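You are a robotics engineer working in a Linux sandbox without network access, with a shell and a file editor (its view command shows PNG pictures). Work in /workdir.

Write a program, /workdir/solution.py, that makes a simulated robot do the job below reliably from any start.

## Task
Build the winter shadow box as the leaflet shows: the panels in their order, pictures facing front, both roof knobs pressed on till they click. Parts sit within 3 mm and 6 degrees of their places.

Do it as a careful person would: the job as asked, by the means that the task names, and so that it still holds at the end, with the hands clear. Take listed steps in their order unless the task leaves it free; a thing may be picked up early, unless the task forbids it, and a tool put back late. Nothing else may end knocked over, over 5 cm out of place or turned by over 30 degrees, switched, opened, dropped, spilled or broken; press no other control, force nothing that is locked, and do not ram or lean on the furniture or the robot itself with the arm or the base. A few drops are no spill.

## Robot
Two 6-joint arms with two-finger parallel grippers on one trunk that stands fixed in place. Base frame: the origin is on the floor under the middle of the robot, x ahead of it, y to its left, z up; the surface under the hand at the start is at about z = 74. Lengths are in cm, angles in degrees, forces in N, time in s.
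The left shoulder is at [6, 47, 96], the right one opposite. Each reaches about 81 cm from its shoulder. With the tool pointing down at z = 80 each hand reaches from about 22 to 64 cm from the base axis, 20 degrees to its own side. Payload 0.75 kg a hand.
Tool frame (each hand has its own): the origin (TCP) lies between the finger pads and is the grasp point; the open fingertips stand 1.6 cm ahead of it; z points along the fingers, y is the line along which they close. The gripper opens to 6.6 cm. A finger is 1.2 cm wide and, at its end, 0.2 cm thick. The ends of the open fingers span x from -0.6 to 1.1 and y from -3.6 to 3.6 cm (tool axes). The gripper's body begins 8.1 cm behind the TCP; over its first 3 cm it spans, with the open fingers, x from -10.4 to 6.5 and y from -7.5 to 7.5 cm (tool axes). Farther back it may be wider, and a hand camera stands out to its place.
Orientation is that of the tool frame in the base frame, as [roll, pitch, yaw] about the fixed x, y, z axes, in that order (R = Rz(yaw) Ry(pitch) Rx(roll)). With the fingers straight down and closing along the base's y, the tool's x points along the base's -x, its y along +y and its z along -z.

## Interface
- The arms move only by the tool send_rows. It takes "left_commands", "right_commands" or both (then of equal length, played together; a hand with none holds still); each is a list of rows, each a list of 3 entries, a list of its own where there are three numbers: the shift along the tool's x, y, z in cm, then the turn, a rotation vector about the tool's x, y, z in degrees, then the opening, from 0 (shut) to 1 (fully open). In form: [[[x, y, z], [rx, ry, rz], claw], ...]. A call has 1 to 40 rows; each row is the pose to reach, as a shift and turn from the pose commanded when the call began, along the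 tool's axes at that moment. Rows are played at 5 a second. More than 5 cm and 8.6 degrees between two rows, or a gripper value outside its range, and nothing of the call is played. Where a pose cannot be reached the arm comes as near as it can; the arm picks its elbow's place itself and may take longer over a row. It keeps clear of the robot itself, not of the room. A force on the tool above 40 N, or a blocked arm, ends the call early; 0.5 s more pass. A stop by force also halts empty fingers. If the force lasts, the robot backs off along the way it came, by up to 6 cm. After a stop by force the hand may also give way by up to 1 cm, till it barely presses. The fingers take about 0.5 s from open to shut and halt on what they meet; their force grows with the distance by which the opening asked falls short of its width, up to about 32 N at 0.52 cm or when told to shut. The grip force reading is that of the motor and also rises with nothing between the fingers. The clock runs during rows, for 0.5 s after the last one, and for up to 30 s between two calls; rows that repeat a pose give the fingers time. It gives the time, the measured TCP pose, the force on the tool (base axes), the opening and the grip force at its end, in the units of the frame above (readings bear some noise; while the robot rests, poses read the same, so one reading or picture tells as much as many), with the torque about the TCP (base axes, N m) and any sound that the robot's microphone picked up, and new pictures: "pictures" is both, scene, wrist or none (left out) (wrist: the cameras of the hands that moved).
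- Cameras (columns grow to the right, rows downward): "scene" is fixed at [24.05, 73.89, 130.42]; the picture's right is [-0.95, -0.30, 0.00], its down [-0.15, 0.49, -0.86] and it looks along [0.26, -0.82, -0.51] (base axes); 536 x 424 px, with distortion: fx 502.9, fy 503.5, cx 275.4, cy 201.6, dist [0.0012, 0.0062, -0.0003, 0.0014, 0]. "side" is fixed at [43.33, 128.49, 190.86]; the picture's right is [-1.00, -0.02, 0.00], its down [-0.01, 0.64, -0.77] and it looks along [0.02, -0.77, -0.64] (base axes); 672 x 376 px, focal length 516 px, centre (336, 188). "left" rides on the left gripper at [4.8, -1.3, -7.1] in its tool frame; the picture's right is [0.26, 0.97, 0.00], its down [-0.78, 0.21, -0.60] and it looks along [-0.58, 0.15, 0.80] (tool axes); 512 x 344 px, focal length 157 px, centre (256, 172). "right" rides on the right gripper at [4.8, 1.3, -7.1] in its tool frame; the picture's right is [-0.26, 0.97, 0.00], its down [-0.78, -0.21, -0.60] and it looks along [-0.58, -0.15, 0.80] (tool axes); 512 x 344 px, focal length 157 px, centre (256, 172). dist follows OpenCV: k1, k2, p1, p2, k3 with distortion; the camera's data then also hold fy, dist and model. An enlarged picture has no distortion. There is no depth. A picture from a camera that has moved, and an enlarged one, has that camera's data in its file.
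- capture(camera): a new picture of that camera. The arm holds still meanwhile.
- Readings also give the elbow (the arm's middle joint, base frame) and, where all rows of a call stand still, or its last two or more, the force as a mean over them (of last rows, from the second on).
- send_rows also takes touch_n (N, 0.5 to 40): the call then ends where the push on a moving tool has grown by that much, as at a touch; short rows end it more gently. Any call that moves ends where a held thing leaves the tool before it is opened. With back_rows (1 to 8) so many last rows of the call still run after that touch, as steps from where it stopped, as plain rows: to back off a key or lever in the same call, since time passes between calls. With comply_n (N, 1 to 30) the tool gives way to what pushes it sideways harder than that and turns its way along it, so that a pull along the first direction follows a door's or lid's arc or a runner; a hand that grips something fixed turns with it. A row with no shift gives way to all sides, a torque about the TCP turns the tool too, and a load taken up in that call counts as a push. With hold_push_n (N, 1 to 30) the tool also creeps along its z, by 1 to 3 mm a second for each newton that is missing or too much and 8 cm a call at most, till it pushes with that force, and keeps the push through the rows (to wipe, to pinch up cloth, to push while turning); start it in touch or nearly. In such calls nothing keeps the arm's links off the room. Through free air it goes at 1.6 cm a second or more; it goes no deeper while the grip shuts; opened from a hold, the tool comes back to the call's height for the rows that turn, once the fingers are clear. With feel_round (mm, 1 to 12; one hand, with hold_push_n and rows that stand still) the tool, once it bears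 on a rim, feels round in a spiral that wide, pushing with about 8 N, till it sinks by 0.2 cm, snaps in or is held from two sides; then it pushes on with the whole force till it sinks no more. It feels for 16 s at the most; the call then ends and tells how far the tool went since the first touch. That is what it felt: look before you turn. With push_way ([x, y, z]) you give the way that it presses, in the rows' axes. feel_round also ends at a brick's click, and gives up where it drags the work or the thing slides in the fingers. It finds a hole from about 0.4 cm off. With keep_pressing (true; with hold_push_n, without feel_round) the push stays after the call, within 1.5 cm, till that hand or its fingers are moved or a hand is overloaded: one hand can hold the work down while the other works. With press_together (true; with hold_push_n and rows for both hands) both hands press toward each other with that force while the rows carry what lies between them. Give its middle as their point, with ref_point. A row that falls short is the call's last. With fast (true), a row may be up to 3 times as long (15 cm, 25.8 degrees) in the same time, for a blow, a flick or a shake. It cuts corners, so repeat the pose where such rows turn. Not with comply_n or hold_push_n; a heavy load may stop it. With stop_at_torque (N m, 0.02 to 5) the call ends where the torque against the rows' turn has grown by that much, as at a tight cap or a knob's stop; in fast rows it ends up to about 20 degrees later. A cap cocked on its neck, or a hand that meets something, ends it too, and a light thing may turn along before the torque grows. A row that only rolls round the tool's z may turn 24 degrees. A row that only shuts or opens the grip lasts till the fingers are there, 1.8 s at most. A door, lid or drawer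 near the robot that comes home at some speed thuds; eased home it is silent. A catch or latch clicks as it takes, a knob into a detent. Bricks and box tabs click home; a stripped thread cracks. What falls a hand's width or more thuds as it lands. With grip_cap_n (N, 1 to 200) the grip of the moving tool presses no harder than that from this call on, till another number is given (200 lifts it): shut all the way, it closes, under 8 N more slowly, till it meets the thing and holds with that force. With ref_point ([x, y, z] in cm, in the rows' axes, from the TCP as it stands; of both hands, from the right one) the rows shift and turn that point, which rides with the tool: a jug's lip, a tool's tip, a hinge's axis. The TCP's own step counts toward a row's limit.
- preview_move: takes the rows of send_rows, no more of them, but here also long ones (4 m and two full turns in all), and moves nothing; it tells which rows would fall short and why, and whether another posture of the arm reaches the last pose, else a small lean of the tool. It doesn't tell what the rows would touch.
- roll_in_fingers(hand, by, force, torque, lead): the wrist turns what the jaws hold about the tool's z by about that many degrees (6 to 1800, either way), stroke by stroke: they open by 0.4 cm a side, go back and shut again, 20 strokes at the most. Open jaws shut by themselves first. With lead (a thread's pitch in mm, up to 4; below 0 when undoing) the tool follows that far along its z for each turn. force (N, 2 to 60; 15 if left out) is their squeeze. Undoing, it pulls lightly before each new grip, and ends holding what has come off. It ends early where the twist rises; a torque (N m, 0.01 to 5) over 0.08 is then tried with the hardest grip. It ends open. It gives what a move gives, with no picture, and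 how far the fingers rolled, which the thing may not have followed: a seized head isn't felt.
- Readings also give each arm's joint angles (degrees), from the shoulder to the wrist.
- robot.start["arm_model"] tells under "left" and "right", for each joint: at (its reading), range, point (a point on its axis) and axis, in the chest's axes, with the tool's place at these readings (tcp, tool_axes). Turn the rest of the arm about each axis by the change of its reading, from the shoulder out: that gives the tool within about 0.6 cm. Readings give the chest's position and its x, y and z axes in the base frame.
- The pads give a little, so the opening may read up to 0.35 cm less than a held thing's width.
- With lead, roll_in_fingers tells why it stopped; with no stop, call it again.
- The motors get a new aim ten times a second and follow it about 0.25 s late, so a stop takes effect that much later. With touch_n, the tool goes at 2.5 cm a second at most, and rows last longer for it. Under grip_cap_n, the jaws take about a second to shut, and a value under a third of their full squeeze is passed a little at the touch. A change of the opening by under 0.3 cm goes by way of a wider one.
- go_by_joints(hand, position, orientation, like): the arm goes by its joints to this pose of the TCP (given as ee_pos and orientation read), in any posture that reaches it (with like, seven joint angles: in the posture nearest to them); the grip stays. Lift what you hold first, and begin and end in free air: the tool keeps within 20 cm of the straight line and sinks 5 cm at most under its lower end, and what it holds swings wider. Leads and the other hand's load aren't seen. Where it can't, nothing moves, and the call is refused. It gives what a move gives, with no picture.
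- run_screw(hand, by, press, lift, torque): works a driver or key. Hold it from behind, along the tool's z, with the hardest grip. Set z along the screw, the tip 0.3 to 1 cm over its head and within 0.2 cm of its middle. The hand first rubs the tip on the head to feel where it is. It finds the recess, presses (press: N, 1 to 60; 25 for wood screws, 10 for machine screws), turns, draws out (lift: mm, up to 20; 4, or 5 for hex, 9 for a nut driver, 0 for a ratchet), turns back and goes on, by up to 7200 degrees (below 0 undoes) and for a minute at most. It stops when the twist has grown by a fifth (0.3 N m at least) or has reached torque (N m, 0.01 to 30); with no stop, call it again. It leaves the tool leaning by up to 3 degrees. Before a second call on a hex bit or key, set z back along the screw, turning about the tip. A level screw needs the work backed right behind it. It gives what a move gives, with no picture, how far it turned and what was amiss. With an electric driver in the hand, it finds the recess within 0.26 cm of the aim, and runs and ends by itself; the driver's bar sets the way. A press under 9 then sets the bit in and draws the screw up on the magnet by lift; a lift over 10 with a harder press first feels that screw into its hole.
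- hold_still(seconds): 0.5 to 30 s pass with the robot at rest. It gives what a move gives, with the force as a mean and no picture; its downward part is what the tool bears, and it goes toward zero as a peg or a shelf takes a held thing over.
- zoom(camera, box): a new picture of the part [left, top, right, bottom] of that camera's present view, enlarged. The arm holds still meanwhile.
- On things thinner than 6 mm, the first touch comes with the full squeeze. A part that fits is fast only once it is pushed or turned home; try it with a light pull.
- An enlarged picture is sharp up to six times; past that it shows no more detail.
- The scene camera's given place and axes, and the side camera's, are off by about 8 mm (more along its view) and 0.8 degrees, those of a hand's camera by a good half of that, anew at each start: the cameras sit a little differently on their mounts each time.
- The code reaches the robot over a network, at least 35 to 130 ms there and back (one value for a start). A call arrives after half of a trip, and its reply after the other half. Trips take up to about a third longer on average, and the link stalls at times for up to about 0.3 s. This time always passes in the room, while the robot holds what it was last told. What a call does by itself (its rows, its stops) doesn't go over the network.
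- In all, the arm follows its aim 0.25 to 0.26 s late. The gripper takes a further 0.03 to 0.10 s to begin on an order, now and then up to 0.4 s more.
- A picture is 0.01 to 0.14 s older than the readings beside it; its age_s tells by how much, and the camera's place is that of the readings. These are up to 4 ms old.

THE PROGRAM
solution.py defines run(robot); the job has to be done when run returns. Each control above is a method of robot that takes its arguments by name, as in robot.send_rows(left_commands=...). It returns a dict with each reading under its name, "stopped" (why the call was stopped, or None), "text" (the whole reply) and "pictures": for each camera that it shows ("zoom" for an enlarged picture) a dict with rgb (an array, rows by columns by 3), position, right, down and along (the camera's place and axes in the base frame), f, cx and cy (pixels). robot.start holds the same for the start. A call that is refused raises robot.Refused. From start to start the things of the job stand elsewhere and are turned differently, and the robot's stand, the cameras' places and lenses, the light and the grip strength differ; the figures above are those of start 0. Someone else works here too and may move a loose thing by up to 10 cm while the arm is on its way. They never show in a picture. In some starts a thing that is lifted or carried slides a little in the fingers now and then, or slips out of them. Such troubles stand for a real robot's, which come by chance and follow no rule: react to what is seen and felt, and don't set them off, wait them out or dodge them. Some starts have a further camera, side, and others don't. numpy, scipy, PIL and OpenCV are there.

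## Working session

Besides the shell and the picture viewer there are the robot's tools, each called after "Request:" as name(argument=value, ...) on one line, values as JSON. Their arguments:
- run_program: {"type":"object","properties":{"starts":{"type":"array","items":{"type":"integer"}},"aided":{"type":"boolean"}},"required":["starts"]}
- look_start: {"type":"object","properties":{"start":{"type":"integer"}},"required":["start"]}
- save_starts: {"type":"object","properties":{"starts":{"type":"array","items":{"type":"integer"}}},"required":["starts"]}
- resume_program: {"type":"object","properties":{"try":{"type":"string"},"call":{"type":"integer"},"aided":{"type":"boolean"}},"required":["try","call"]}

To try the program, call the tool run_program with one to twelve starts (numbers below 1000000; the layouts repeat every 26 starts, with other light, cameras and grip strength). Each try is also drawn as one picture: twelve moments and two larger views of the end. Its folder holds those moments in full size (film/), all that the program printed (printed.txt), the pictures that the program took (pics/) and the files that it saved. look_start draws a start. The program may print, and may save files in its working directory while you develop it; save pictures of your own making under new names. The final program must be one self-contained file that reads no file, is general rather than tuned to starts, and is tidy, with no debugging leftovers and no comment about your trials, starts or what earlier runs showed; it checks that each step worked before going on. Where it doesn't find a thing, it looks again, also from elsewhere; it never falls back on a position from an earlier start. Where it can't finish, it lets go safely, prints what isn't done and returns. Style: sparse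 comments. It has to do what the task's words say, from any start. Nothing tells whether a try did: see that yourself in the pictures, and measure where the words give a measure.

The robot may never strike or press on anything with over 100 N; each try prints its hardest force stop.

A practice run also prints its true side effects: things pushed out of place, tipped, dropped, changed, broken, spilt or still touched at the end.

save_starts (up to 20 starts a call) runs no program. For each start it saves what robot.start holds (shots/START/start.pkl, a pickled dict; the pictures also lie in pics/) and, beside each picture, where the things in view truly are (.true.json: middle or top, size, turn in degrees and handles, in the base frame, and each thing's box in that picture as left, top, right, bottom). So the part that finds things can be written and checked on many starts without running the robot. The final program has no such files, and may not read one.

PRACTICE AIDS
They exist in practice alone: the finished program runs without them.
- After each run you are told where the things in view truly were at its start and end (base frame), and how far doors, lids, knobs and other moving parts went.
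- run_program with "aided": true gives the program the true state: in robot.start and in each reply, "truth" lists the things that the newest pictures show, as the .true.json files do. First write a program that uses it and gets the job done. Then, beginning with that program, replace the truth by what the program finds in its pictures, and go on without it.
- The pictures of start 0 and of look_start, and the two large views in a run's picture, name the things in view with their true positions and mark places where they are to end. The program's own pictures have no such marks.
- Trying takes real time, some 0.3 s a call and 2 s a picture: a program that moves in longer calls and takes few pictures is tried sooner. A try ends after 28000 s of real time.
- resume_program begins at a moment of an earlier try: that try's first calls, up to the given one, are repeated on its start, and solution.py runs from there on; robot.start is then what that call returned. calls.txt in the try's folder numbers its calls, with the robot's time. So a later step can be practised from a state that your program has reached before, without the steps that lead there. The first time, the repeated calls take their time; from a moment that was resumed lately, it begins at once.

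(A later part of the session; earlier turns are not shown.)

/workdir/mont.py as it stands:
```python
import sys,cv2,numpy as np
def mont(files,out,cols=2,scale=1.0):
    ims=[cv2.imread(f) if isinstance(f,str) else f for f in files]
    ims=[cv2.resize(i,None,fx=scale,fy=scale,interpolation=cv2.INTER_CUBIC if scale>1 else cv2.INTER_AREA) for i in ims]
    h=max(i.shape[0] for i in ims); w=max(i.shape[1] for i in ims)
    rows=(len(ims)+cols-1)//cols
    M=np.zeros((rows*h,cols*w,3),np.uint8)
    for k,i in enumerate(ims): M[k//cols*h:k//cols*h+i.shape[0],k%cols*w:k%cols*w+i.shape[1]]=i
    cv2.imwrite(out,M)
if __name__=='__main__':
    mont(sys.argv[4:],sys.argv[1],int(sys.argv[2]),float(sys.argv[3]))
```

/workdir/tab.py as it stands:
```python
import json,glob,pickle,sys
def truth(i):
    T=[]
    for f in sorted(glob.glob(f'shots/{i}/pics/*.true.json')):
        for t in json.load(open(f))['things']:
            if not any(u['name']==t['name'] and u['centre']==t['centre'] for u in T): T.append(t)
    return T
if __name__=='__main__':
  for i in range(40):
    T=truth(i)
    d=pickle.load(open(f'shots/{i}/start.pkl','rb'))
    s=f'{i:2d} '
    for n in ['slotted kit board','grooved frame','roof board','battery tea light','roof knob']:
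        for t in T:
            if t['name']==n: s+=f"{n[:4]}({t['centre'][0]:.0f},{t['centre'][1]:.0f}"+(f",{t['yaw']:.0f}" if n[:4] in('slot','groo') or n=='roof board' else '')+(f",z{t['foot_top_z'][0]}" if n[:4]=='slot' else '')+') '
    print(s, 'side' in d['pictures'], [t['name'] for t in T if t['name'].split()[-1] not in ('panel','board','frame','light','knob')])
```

View /workdir/v/a.png

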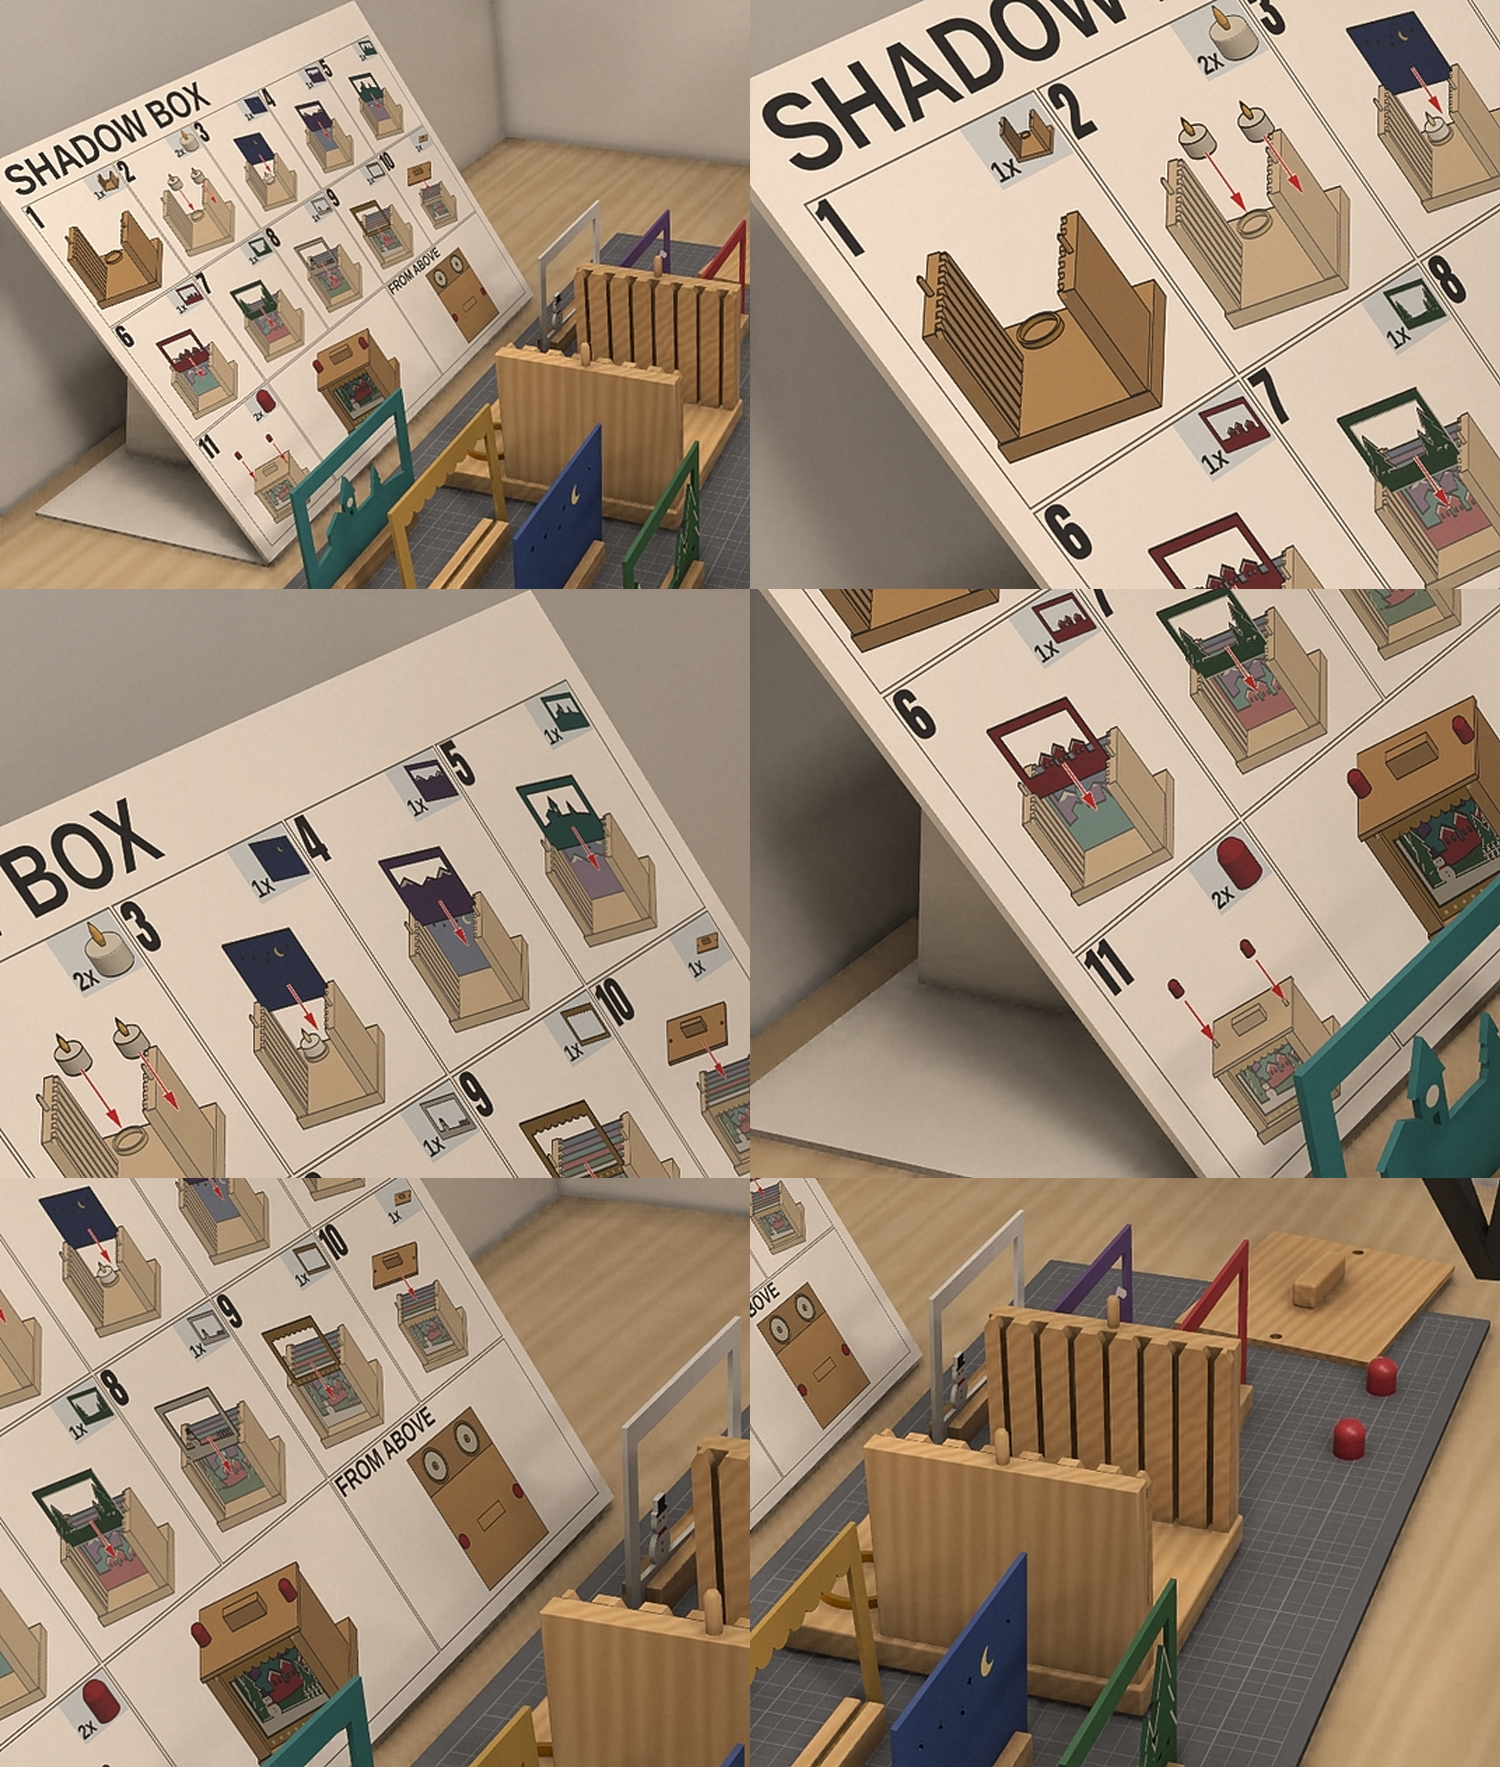

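View /workdir/runs/004_start0/film.png

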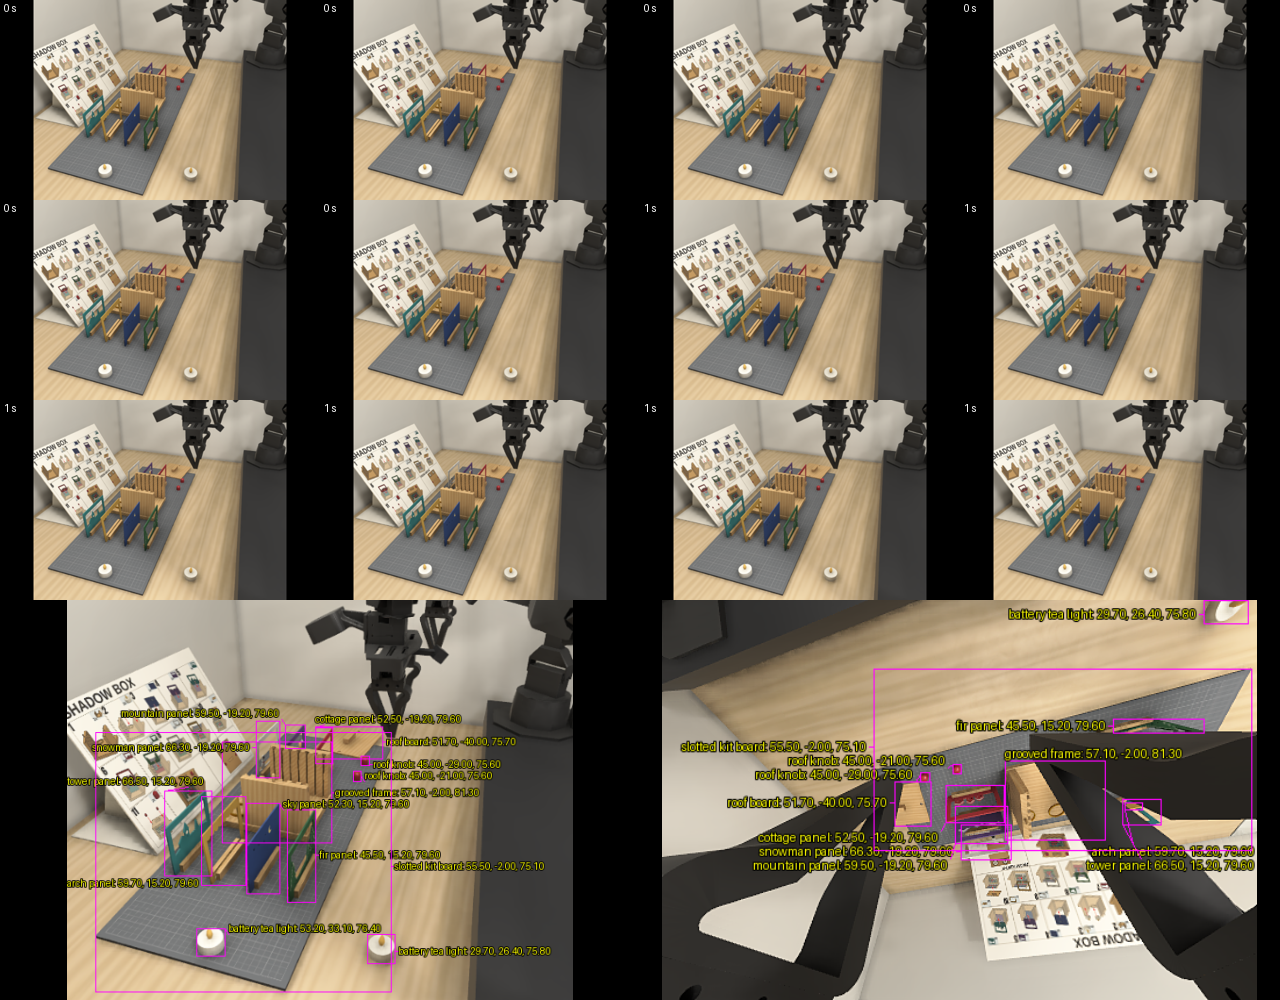

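```bash
cd /workdir; python3 - <<'E'
from tab import *
import numpy as np
for i in range(26):
    T=truth(i); T+= [t for t in truth(i+26) if not any(u['name']==t['name'] for u in T)] if i<14 else []
    d=pickle.load(open(f'shots/{i}/start.pkl','rb'))
    s=f'{i:2d} '
    for n in ['fir','sky','arch','tower','cottage','mountain','snowman']:
        for t in T:
            if t['name']==n+' panel': s+=f"{n[:3]}({t['centre'][0]:.0f},{t['centre'][1]:.0f},{t['yaw']:.0f},{t['tilt']}) "
    f=[t for t in T if t['name']=='grooved frame'][0]
    r=[t for t in T if t['name']=='roof board'][0]
    print(s,'F',f['foot_top_z'],f['tilt'],'R',r['foot_top_z'][0],r['tilt'],'L',np.round(d['left_ee_pos']).astype(int),np.round(d['right_ee_pos']).astype(int),'cam',np.round(d['pictures']['scene']['position']).astype(int),d['chest position'][2])
print([t for t in truth(6) if 'shirt' in t['name']])
E
python3 mont.py v/a.png 4 0.75 $(for i in 12 13 14 15 16 17 18 19 20 21 22 23 24 25 32 36; do echo shots/$i/pics/000_scene.png; done)
```

```text
 0 fir(46,15,-90,0) sky(52,15,-90,2) arc(60,15,-90,3) tow(66,15,-90,0) cot(52,-19,-90,0) mou(60,-19,-90,0) sno(66,-19,-90,2)  F [74.6, 88.1] 0 R 74.6 0 L [ 33  13 105] [ 31 -17 108] cam [ 24  74 130] 95.99
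 1 fir(45,15,-90,0) sky(52,15,-90,2) arc(60,15,-90,3) tow(66,15,-90,0) cot(52,-20,-90,0) mou(59,-20,-90,0) sno(66,-20,-90,2)  F [74.6, 88.1] 0 R 74.0 3 L [ 33  12 102] [ 37 -19 102] cam [ 24  84 126] 95.99
 2 fir(46,15,-90,0) sky(52,15,-90,2) arc(60,15,-90,3) tow(66,15,-90,0) cot(52,-19,-90,0) mou(60,-19,-90,0) sno(66,-19,-90,2)  F [74.6, 88.1] 0 R 74.6 0 L [ 34  11 102] [ 33 -12  99] cam [ 22  74 119] 95.99
 3 fir(46,16,-91,0) sky(52,16,-91,2) arc(60,16,-91,3) tow(66,16,-91,0) cot(52,-18,-91,0) mou(59,-18,-91,0) sno(66,-19,-91,2)  F [74.6, 88.1] 0 R 74.0 3 L [ 34  11 105] [ 33 -12 104] cam [ 26  87 122] 96.02
 4 fir(46,15,-90,0) sky(52,15,-90,2) arc(60,15,-90,3) tow(66,15,-90,0) cot(52,-19,-90,0) mou(60,-19,-90,0) sno(66,-19,-90,2)  F [74.6, 88.1] 0 R 74.0 3 L [33 14 99] [ 34 -11  99] cam [ 16  83 120] 96.0
 5 fir(46,2,-91,0) sky(52,2,-91,2) arc(60,2,-91,3) tow(66,2,-91,0) cot(52,-32,-91,0) mou(59,-33,-91,0) sno(66,-33,-91,2)  F [74.6, 88.1] 0 R 74.0 3 L [ 35   6 101] [ 45 -38 101] cam [ 35  71 110] 95.99
 6 fir(45,18,-88,0) sky(52,18,-88,2) arc(59,19,-88,3) tow(66,19,-88,0) cot(53,-16,-88,0) mou(60,-16,-88,0) sno(67,-16,-88,2)  F [74.6, 88.1] 0 R 74.6 0 L [ 34  70 106] [ 31 -18 109] cam [  4 103 138] 96.01
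 7 fir(46,15,-90,0) sky(52,15,-90,2) arc(60,15,-90,3) tow(66,15,-90,0) cot(52,-19,-90,0) mou(60,-19,-90,0) sno(66,-19,-90,2)  F [74.6, 88.1] 0 R 74.6 0 L [33 14 99] [ 38 -18  99] cam [-18  51 128] 96.0
 8 fir(46,15,-90,0) sky(52,15,-90,2) arc(60,15,-90,3) tow(66,15,-90,0) cot(52,-19,-90,0) mou(60,-19,-90,0) sno(66,-19,-90,2)  F [73.9, 88.2] 2 R 74.0 3 L [ 33  12 104] [ 30 -18 111] cam [ 34  81 133] 95.99
 9 fir(46,15,-90,0) sky(52,15,-90,2) arc(60,15,-90,3) tow(66,15,-90,0) cot(52,-19,-90,0) mou(60,-19,-90,0) sno(66,-19,-90,2)  F [74.6, 88.1] 0 R 74.6 0 L [ 32  16 108] [ 33 -13 103] cam [ 28  82 134] 96.01
10 fir(46,15,-91,0) sky(53,15,-91,2) arc(60,15,-91,3) tow(67,15,-91,0) cot(52,-19,-91,0) mou(59,-19,-91,0) sno(66,-20,-91,2)  F [74.6, 88.1] 0 R 74.0 4 L [ 35  68 103] [ 37 -20 103] cam [ -4  98 127] 95.99
11 fir(46,10,-90,0) sky(52,10,-90,2) arc(60,10,-90,3) tow(66,10,-90,0) cot(52,-24,-90,0) mou(60,-24,-90,0) sno(66,-24,-90,2)  F [74.6, 88.1] 0 R 74.6 0 L [ 34  10 103] [ 38 -26 106] cam [  9  65 113] 96.01
12 fir(46,10,-91,0) sky(53,10,-91,2) arc(60,10,-91,3) tow(67,10,-91,0) cot(52,-24,-91,0) mou(59,-24,-91,0) sno(66,-24,-91,2)  F [74.6, 88.1] 0 R 74.0 3 L [ 33  13 106] [ 31 -18 109] cam [ 14  72 135] 96.0
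13 fir(46,15,-90,0) sky(52,15,-90,2) arc(60,15,-90,3) tow(66,15,-90,0) cot(52,-19,-90,0) mou(60,-19,-90,0) sno(66,-19,-90,2)  F [74.6, 88.1] 0 R 74.0 4 L [34 10 99] [ 38 -24 102] cam [ 58  29 186] 96.0
14 fir(46,5,-90,0) sky(52,5,-90,2) arc(60,5,-90,3) tow(66,5,-90,0) cot(52,-29,-90,0) mou(60,-29,-90,0) sno(66,-29,-90,2)  F [74.6, 88.1] 0 R 74.6 0 L [ 35   7 102] [ 38 -31 111] cam [ 66  81 128] 95.99
15 fir(50,10,-90,0) sky(57,10,-90,2) arc(65,10,-90,3) tow(72,10,-90,0) cot(58,-24,-90,0) mou(64,-24,-90,0) sno(71,-24,-90,2)  F [74.0, 88.3] 2 R 74.6 0 L [ 36  67 105] [ 34 -24 110] cam [ 49 114 122] 95.99
16 fir(50,10,-90,0) sky(57,10,-90,2) arc(65,10,-90,3) tow(72,10,-90,0) cot(58,-24,-90,0) mou(64,-24,-90,0) sno(71,-24,-90,2)  F [74.0, 88.2] 2 R 74.6 0 L [ 35  68 103] [ 36 -22 105] cam [ 16  25 200] 95.98
17 fir(44,10,-89,0) sky(51,10,-89,2) arc(59,10,-89,3) tow(66,11,-89,0) cot(52,-24,-89,0) mou(59,-24,-89,0) sno(66,-24,-89,2)  F [74.6, 88.1] 0 R 74.6 0 L [33 12 99] [ 32 -16 107] cam [  8  79 110] 96.02
18 fir(46,15,-90,0) sky(52,15,-90,2) arc(60,15,-90,3) tow(66,15,-90,0) cot(52,-19,-90,0) mou(60,-19,-90,0) sno(66,-19,-90,2)  F [74.0, 88.2] 2 R 74.0 4 L [ 33  14 105] [ 33 -13  99] cam [ 66  95 116] 95.98
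19 fir(46,15,-90,0) sky(52,15,-90,2) arc(60,15,-90,3) tow(66,15,-90,0) cot(52,-19,-90,0) mou(60,-19,-90,0) sno(66,-19,-90,2)  F [74.0, 88.3] 2 R 74.6 0 L [35  8 99] [ 37 -25 102] cam [-12   0 150] 96.0
20 fir(46,15,-90,0) sky(52,15,-90,2) arc(60,15,-90,3) tow(66,15,-90,0) cot(52,-19,-90,0) mou(60,-19,-90,0) sno(66,-19,-90,2)  F [74.6, 88.1] 0 R 74.6 0 L [34 10 99] [ 36 -21 102] cam [ -5  78 127] 95.99
21 fir(46,15,-90,0) sky(52,15,-90,2) arc(60,15,-90,3) tow(66,15,-90,0) cot(52,-19,-90,0) mou(60,-19,-90,0) sno(66,-19,-90,2)  F [74.6, 88.1] 0 R 74.6 0 L [ 34   9 105] [ 37 -20 102] cam [ 14  67 125] 96.01
22 fir(46,15,-90,0) sky(52,15,-90,2) arc(60,15,-90,3) tow(66,15,-90,0) cot(52,-19,-90,0) mou(60,-19,-90,0) sno(66,-19,-90,2)  F [74.0, 88.2] 3 R 74.0 4 L [34 10 99] [ 33 -13 105] cam [-10 108 141] 95.99
23 fir(50,12,-89,0) sky(57,13,-89,2) arc(64,13,-89,3) tow(71,13,-89,0) cot(58,-22,-89,0) mou(64,-22,-89,0) sno(71,-22,-89,2)  F [74.0, 88.2] 2 R 74.0 4 L [ 34  11 104] [ 27 -11 109] cam [ 34  79 121] 96.0
24 fir(46,11,-90,0) sky(52,11,-90,2) arc(60,11,-90,3) tow(66,11,-90,0) cot(53,-23,-90,0) mou(60,-23,-90,0) sno(66,-23,-90,2)  F [74.0, 88.2] 3 R 74.0 3 L [35  6 99] [ 34 -24 109] cam [ 68  82 126] 96.01
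25 fir(46,9,-90,0) sky(52,9,-90,2) arc(60,9,-90,3) tow(67,9,-90,0) cot(53,-25,-90,0) mou(60,-25,-90,0) sno(66,-25,-90,2)  F [74.6, 88.1] 0 R 74.6 0 L [ 34  11 104] [ 42 -22  99] cam [ 33  78 128] 96.01
[{'name': 'folded blue t-shirt', 'centre': [59.7, 75.0, 77.1], 'size': [18.9, 22.9, 2.1], 'yaw': -89.0, 'tilt': 0, 'foot_top_z': [76.1, 78.2], 'box': [223, 153, 291, 215]}, {'name': 'folded blue t-shirt', 'centre': [60.7, 75.4, 75.0], 'size': [18.9, 22.9, 2.1], 'yaw': -91.0, 'tilt': 0, 'foot_top_z': [73.8, 76.2], 'box': [235, 151, 292, 178]}]
```

View /workdir/v/a.png

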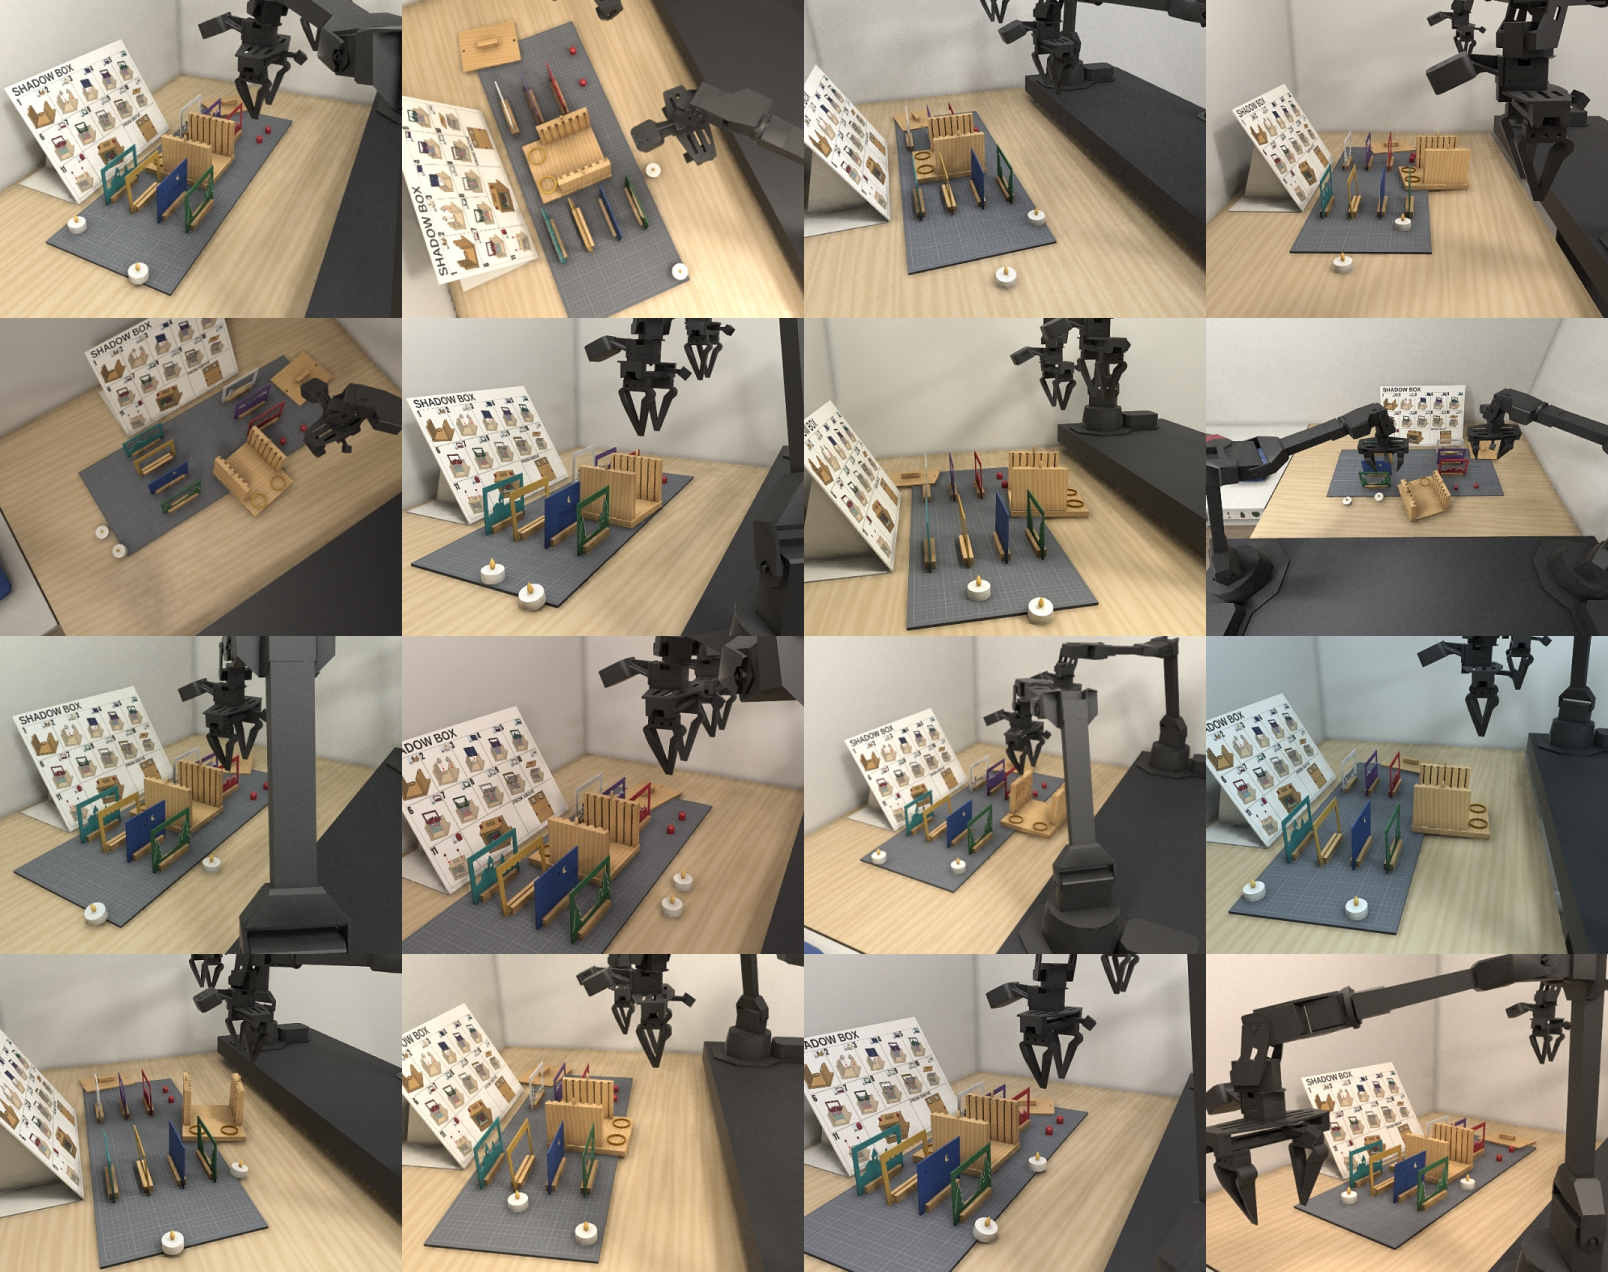

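```bash
cd /workdir; cat > solution.py <<'E'
import numpy as np, json
def proj(p,X):
    d=np.asarray(X,float)-p['position']
    return np.array([p['cx']+p['f']*d@p['right']/(d@p['along']),p['cy']+p['f']*d@p['down']/(d@p['along'])]), d@p['along']
def run(robot):
    T=robot.start['truth']
    json.dump(T,open('truth.json','w'))
    p=robot.start['pictures']['scene']
    if isinstance(T,dict): T=T['things']
    todo=[]
    for n,s in [('grooved frame',13),('roof board',9),('roof knob',3),('battery tea light',3)]:
        for t in T:
            if t['name']==n: todo.append((t['centre'],s)); break
    todo.append((np.array(robot.start['left_ee_pos'])+[0,0,7],12))
    for c,s in todo:
        u,z=proj(p,c); h=p['f']*s/z
        b=[max(0,u[0]-h*1.26),max(0,u[1]-h),min(536,u[0]+h*1.26),min(424,u[1]+h)]
        try: robot.zoom(camera='scene',box=[float(x) for x in b])
        except robot.Refused as e: print(e)
E
```

```text
(no output)
```

Request:
run_program(starts=[13,19,24,8], aided=true)

```text
start 13: the program ran to its end; ended at 1 s after 5 calls; force stops 0; side effects: none; picture: runs/005_start13/film.png
truly, at the start (base frame, cm): grooved frame middle [57.1, -2.0, 81.3], turned -90.0 degrees; arch panel middle [59.7, 15.2, 79.6], turned -90.0 degrees; snowman panel middle [66.3, -19.2, 79.6], turned -90.0 degrees; fir panel middle [45.5, 15.2, 79.6], turned -90.0 degrees; cottage panel middle [52.5, -19.2, 79.6], turned -90.0 degrees; tower panel middle [66.5, 15.2, 79.6], turned -90.0 degrees; mountain panel middle [59.5, -19.2, 79.6], turned -90.0 degrees; sky panel middle [52.3, 15.2, 79.6], turned -90.0 degrees; roof board middle [64.9, -42.0, 75.7], turned 170.0 degrees; battery tea light middle [37.7, 8.7, 75.8], turned -40.0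 degrees; battery tea light middle [42.2, 33.7, 76.4], turned -99.0 degrees; roof knob middle [45.0, -21.0, 75.6], turned 90.0 degrees; roof knob middle [44.0, -31.0, 75.6], turned 178.0 degrees; slotted kit board middle [55.5, -2.0, 75.1], turned -90.0 degrees
truly, at the end (base frame, cm): grooved frame middle [57.1, -2.0, 81.3], turned -90.0 degrees; arch panel middle [59.7, 15.2, 79.6], turned -90.0 degrees; snowman panel middle [66.3, -19.2, 79.6], turned -90.0 degrees; fir panel middle [45.5, 15.2, 79.6], turned -90.0 degrees; cottage panel middle [52.5, -19.2, 79.6], turned -90.0 degrees; tower panel middle [66.5, 15.2, 79.6], turned -90.0 degrees; mountain panel middle [59.5, -19.2, 79.6], turned -90.0 degrees; sky panel middle [52.3, 15.2, 79.6], turned -90.0 degrees; roof board middle [64.9, -42.0, 75.7], turned 170.0 degrees; battery tea light middle [37.7, 8.7, 75.8], turned -40.0 degrees; battery tea light middle [42.2, 33.7, 76.4], turned -99.0 degrees; roof knob middle [45.0, -21.0, 75.6], turned 90.0 degrees; roof knob middle [44.0, -31.0, 75.6], turned 178.0 degrees; slotted kit board middle [55.5, -2.0, 75.1], turned -90.0 degrees

start 19: the program ran to its end; ended at 1 s after 5 calls; force stops 0; side effects: none; picture: runs/005_start19/film.png
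truly, at the start (base frame, cm): grooved frame middle [38.8, -4.6, 81.1], turned -71.0 degrees; arch panel middle [59.7, 15.2, 79.6], turned -90.0 degrees; snowman panel middle [66.3, -19.2, 79.6], turned -90.0 degrees; fir panel middle [45.5, 15.2, 79.6], turned -90.0 degrees; cottage panel middle [52.5, -19.2, 79.6], turned -90.0 degrees; tower panel middle [66.5, 15.2, 79.6], turned -90.0 degrees; mountain panel middle [59.5, -19.2, 79.6], turned -90.0 degrees; sky panel middle [52.3, 15.2, 79.6], turned -90.0 degrees; roof board middle [70.3, -37.3, 75.7], turned -3.0 degrees; battery tea light middle [39.2, 13.4, 76.2], turned -145.0 degrees; battery tea light middle [37.6, 26.6, 75.8], turned 57.0 degrees; roof knob middle [44.2, -20.0, 75.6], turned 39.0 degrees; roof knob middle [45.0, -29.0, 75.6], turned 90.0 degrees; slotted kit board middle [55.5, -2.0, 75.1], turned -90.0 degrees
truly, at the end (base frame, cm): grooved frame middle [38.8, -4.6, 81.1], turned -71.0 degrees; arch panel middle [59.7, 15.2, 79.6], turned -90.0 degrees; snowman panel middle [66.3, -19.2, 79.6], turned -90.0 degrees; fir panel middle [45.5, 15.2, 79.6], turned -90.0 degrees; cottage panel middle [52.5, -19.2, 79.6], turned -90.0 degrees; tower panel middle [66.5, 15.2, 79.6], turned -90.0 degrees; mountain panel middle [59.5, -19.2, 79.6], turned -90.0 degrees; sky panel middle [52.3, 15.2, 79.6], turned -90.0 degrees; roof board middle [70.3, -37.3, 75.7], turned -3.0 degrees; battery tea light middle [39.2, 13.4, 76.2], turned -145.0 degrees; battery tea light middle [37.6, 26.6, 75.8], turned 57.0 degrees; roof knob middle [44.2, -20.0, 75.6], turned 39.0 degrees; roof knob middle [45.0, -29.0, 75.6], turned 90.0 degrees; slotted kit board middle [55.5, -2.0, 75.1], turned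 -90.0 degrees

start 24: the program ran to its end; ended at 0 s after 5 calls; force stops 0; side effects: none; picture: runs/005_start24/film.png
truly, at the start (base frame, cm): grooved frame middle [37.7, -7.5, 81.1], turned -14.0 degrees; arch panel middle [59.8, 11.3, 79.6], turned -90.0 degrees; snowman panel middle [66.4, -23.1, 79.6], turned -90.0 degrees; fir panel middle [45.5, 11.2, 79.6], turned -90.0 degrees; cottage panel middle [52.6, -23.2, 79.6], turned -90.0 degrees; tower panel middle [66.5, 11.3, 79.6], turned -90.0 degrees; mountain panel middle [59.6, -23.1, 79.6], turned -90.0 degrees; sky panel middle [52.3, 11.2, 79.6], turned -90.0 degrees; roof board middle [62.6, -47.6, 75.6], turned -171.0 degrees; battery tea light middle [39.2, 15.6, 76.2], turned 109.0 degrees; battery tea light middle [58.3, 32.1, 76.4], turned 149.0 degrees; roof knob middle [45.1, -25.0, 75.6], turned 90.0 degrees; roof knob middle [45.1, -33.0, 75.6], turned 90.0 degrees; slotted kit board middle [55.6, -6.0, 75.1], turned -90.0 degrees
truly, at the end (base frame, cm): grooved frame middle [37.7, -7.5, 81.1], turned -14.0 degrees; arch panel middle [59.8, 11.3, 79.6], turned -90.0 degrees; snowman panel middle [66.4, -23.1, 79.6], turned -90.0 degrees; fir panel middle [45.5, 11.2, 79.6], turned -90.0 degrees; cottage panel middle [52.6, -23.2, 79.6], turned -90.0 degrees; tower panel middle [66.5, 11.3, 79.6], turned -90.0 degrees; mountain panel middle [59.6, -23.1, 79.6], turned -90.0 degrees; sky panel middle [52.3, 11.2, 79.6], turned -90.0 degrees; roof board middle [62.6, -47.6, 75.6], turned -171.0 degrees; battery tea light middle [39.2, 15.6, 76.2], turned 109.0 degrees; battery tea light middle [58.3, 32.1, 76.4], turned 149.0 degrees; roof knob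 middle [45.1, -25.0, 75.6], turned 90.0 degrees; roof knob middle [45.1, -33.0, 75.6], turned 90.0 degrees; slotted kit board middle [55.6, -6.0, 75.1], turned -90.0 degrees

start 8: the program ran to its end; ended at 1 s after 5 calls; force stops 0; side effects: none; picture: runs/005_start8/film.png
truly, at the start (base frame, cm): grooved frame middle [38.4, -6.5, 81.1], turned 47.0 degrees; arch panel middle [59.7, 15.2, 79.6], turned -90.0 degrees; snowman panel middle [66.3, -19.2, 79.6], turned -90.0 degrees; fir panel middle [45.5, 15.2, 79.6], turned -90.0 degrees; cottage panel middle [52.5, -19.2, 79.6], turned -90.0 degrees; tower panel middle [66.5, 15.2, 79.6], turned -90.0 degrees; mountain panel middle [59.5, -19.2, 79.6], turned -90.0 degrees; sky panel middle [52.3, 15.2, 79.6], turned -90.0 degrees; roof board middle [66.4, -42.3, 75.7], turned -64.0 degrees; battery tea light middle [44.5, 26.7, 76.4], turned -169.0 degrees; battery tea light middle [66.2, 30.5, 76.4], turned -175.0 degrees; roof knob middle [45.0, -21.0, 75.6], turned 90.0 degrees; roof knob middle [45.0, -29.0, 75.6], turned 90.0 degrees; slotted kit board middle [55.5, -2.0, 75.1], turned -90.0 degrees
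truly, at the end (base frame, cm): grooved frame middle [38.4, -6.5, 81.1], turned 47.0 degrees; arch panel middle [59.7, 15.2, 79.6], turned -90.0 degrees; snowman panel middle [66.3, -19.2, 79.6], turned -90.0 degrees; fir panel middle [45.5, 15.2, 79.6], turned -90.0 degrees; cottage panel middle [52.5, -19.2, 79.6], turned -90.0 degrees; tower panel middle [66.5, 15.2, 79.6], turned -90.0 degrees; mountain panel middle [59.5, -19.2, 79.6], turned -90.0 degrees; sky panel middle [52.3, 15.2, 79.6], turned -90.0 degrees; roof board middle [66.4, -42.3, 75.7], turned -64.0 degrees; battery tea light middle [44.5, 26.7, 76.4], turned -169.0 degrees; battery tea light middle [66.2, 30.5, 76.4], turned -175.0 degrees; roof knob middle [45.0, -21.0, 75.6], turned 90.0 degrees; roof knob middle [45.0, -29.0, 75.6], turned 90.0 degrees; slotted kit board middle [55.5, -2.0, 75.1], turned -90.0 degrees
```

```bash
cd /workdir; ls runs runs/*start13/ runs/*start13/pics
```

```text
runs:
002_start1
004_start0
005_start13
005_start19
005_start24
005_start8

runs/005_start13/:
calls.txt
film
film.png
pics
printed.txt
solution.py
truth.json

runs/005_start13/pics:
000_left.json
000_left.png
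000_right.json
000_right.png
000_scene.json
000_scene.png
000_side.json
000_side.png
001_zoom.json
001_zoom.png
002_zoom.json
002_zoom.png
003_zoom.json
003_zoom.png
004_zoom.json
004_zoom.png
005_zoom.json
005_zoom.png
```

```bash
cd /workdir; python3 mont.py v/a.png 2 1.5 runs/005_start{13,19,24,8}/pics/001_zoom.png; python3 mont.py v/b.png 3 1 runs/005_start13/pics/00{2,3,4}_zoom.png runs/005_start{13,24,8}/pics/005_zoom.png runs/005_start19/pics/005_zoom.png runs/005_start24/pics/00{2,4}_zoom.png; head -c 900 runs/005_start13/truth.json
```

```text
[{"name": "grooved frame", "centre": [57.1, -2.0, 81.3], "size": [16.0, 18.4, 13.5], "yaw": -90.0, "tilt": 0, "foot_top_z": [74.6, 88.1]}, {"name": "arch panel", "centre": [59.7, 15.2, 79.6], "size": [12.8, 0.3, 10.0], "yaw": -90.0, "tilt": 3, "foot_top_z": [74.6, 84.6]}, {"name": "snowman panel", "centre": [66.3, -19.2, 79.6], "size": [12.8, 0.3, 10.0], "yaw": -90.0, "tilt": 2, "foot_top_z": [74.6, 84.6]}, {"name": "fir panel", "centre": [45.5, 15.2, 79.6], "size": [12.8, 0.3, 10.0], "yaw": -90.0, "tilt": 0, "foot_top_z": [74.6, 84.6]}, {"name": "cottage panel", "centre": [52.5, -19.2, 79.6], "size": [12.8, 0.3, 10.0], "yaw": -90.0, "tilt": 0, "foot_top_z": [74.6, 84.6]}, {"name": "tower panel", "centre": [66.5, 15.2, 79.6], "size": [12.8, 0.3, 10.0], "yaw": -90.0, "tilt": 0, "foot_top_z": [74.6, 84.6]}, {"name": "mountain panel", "centre": [59.5, -19.2, 79.6], "size": [12.8, 0.3, 10.0]
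```

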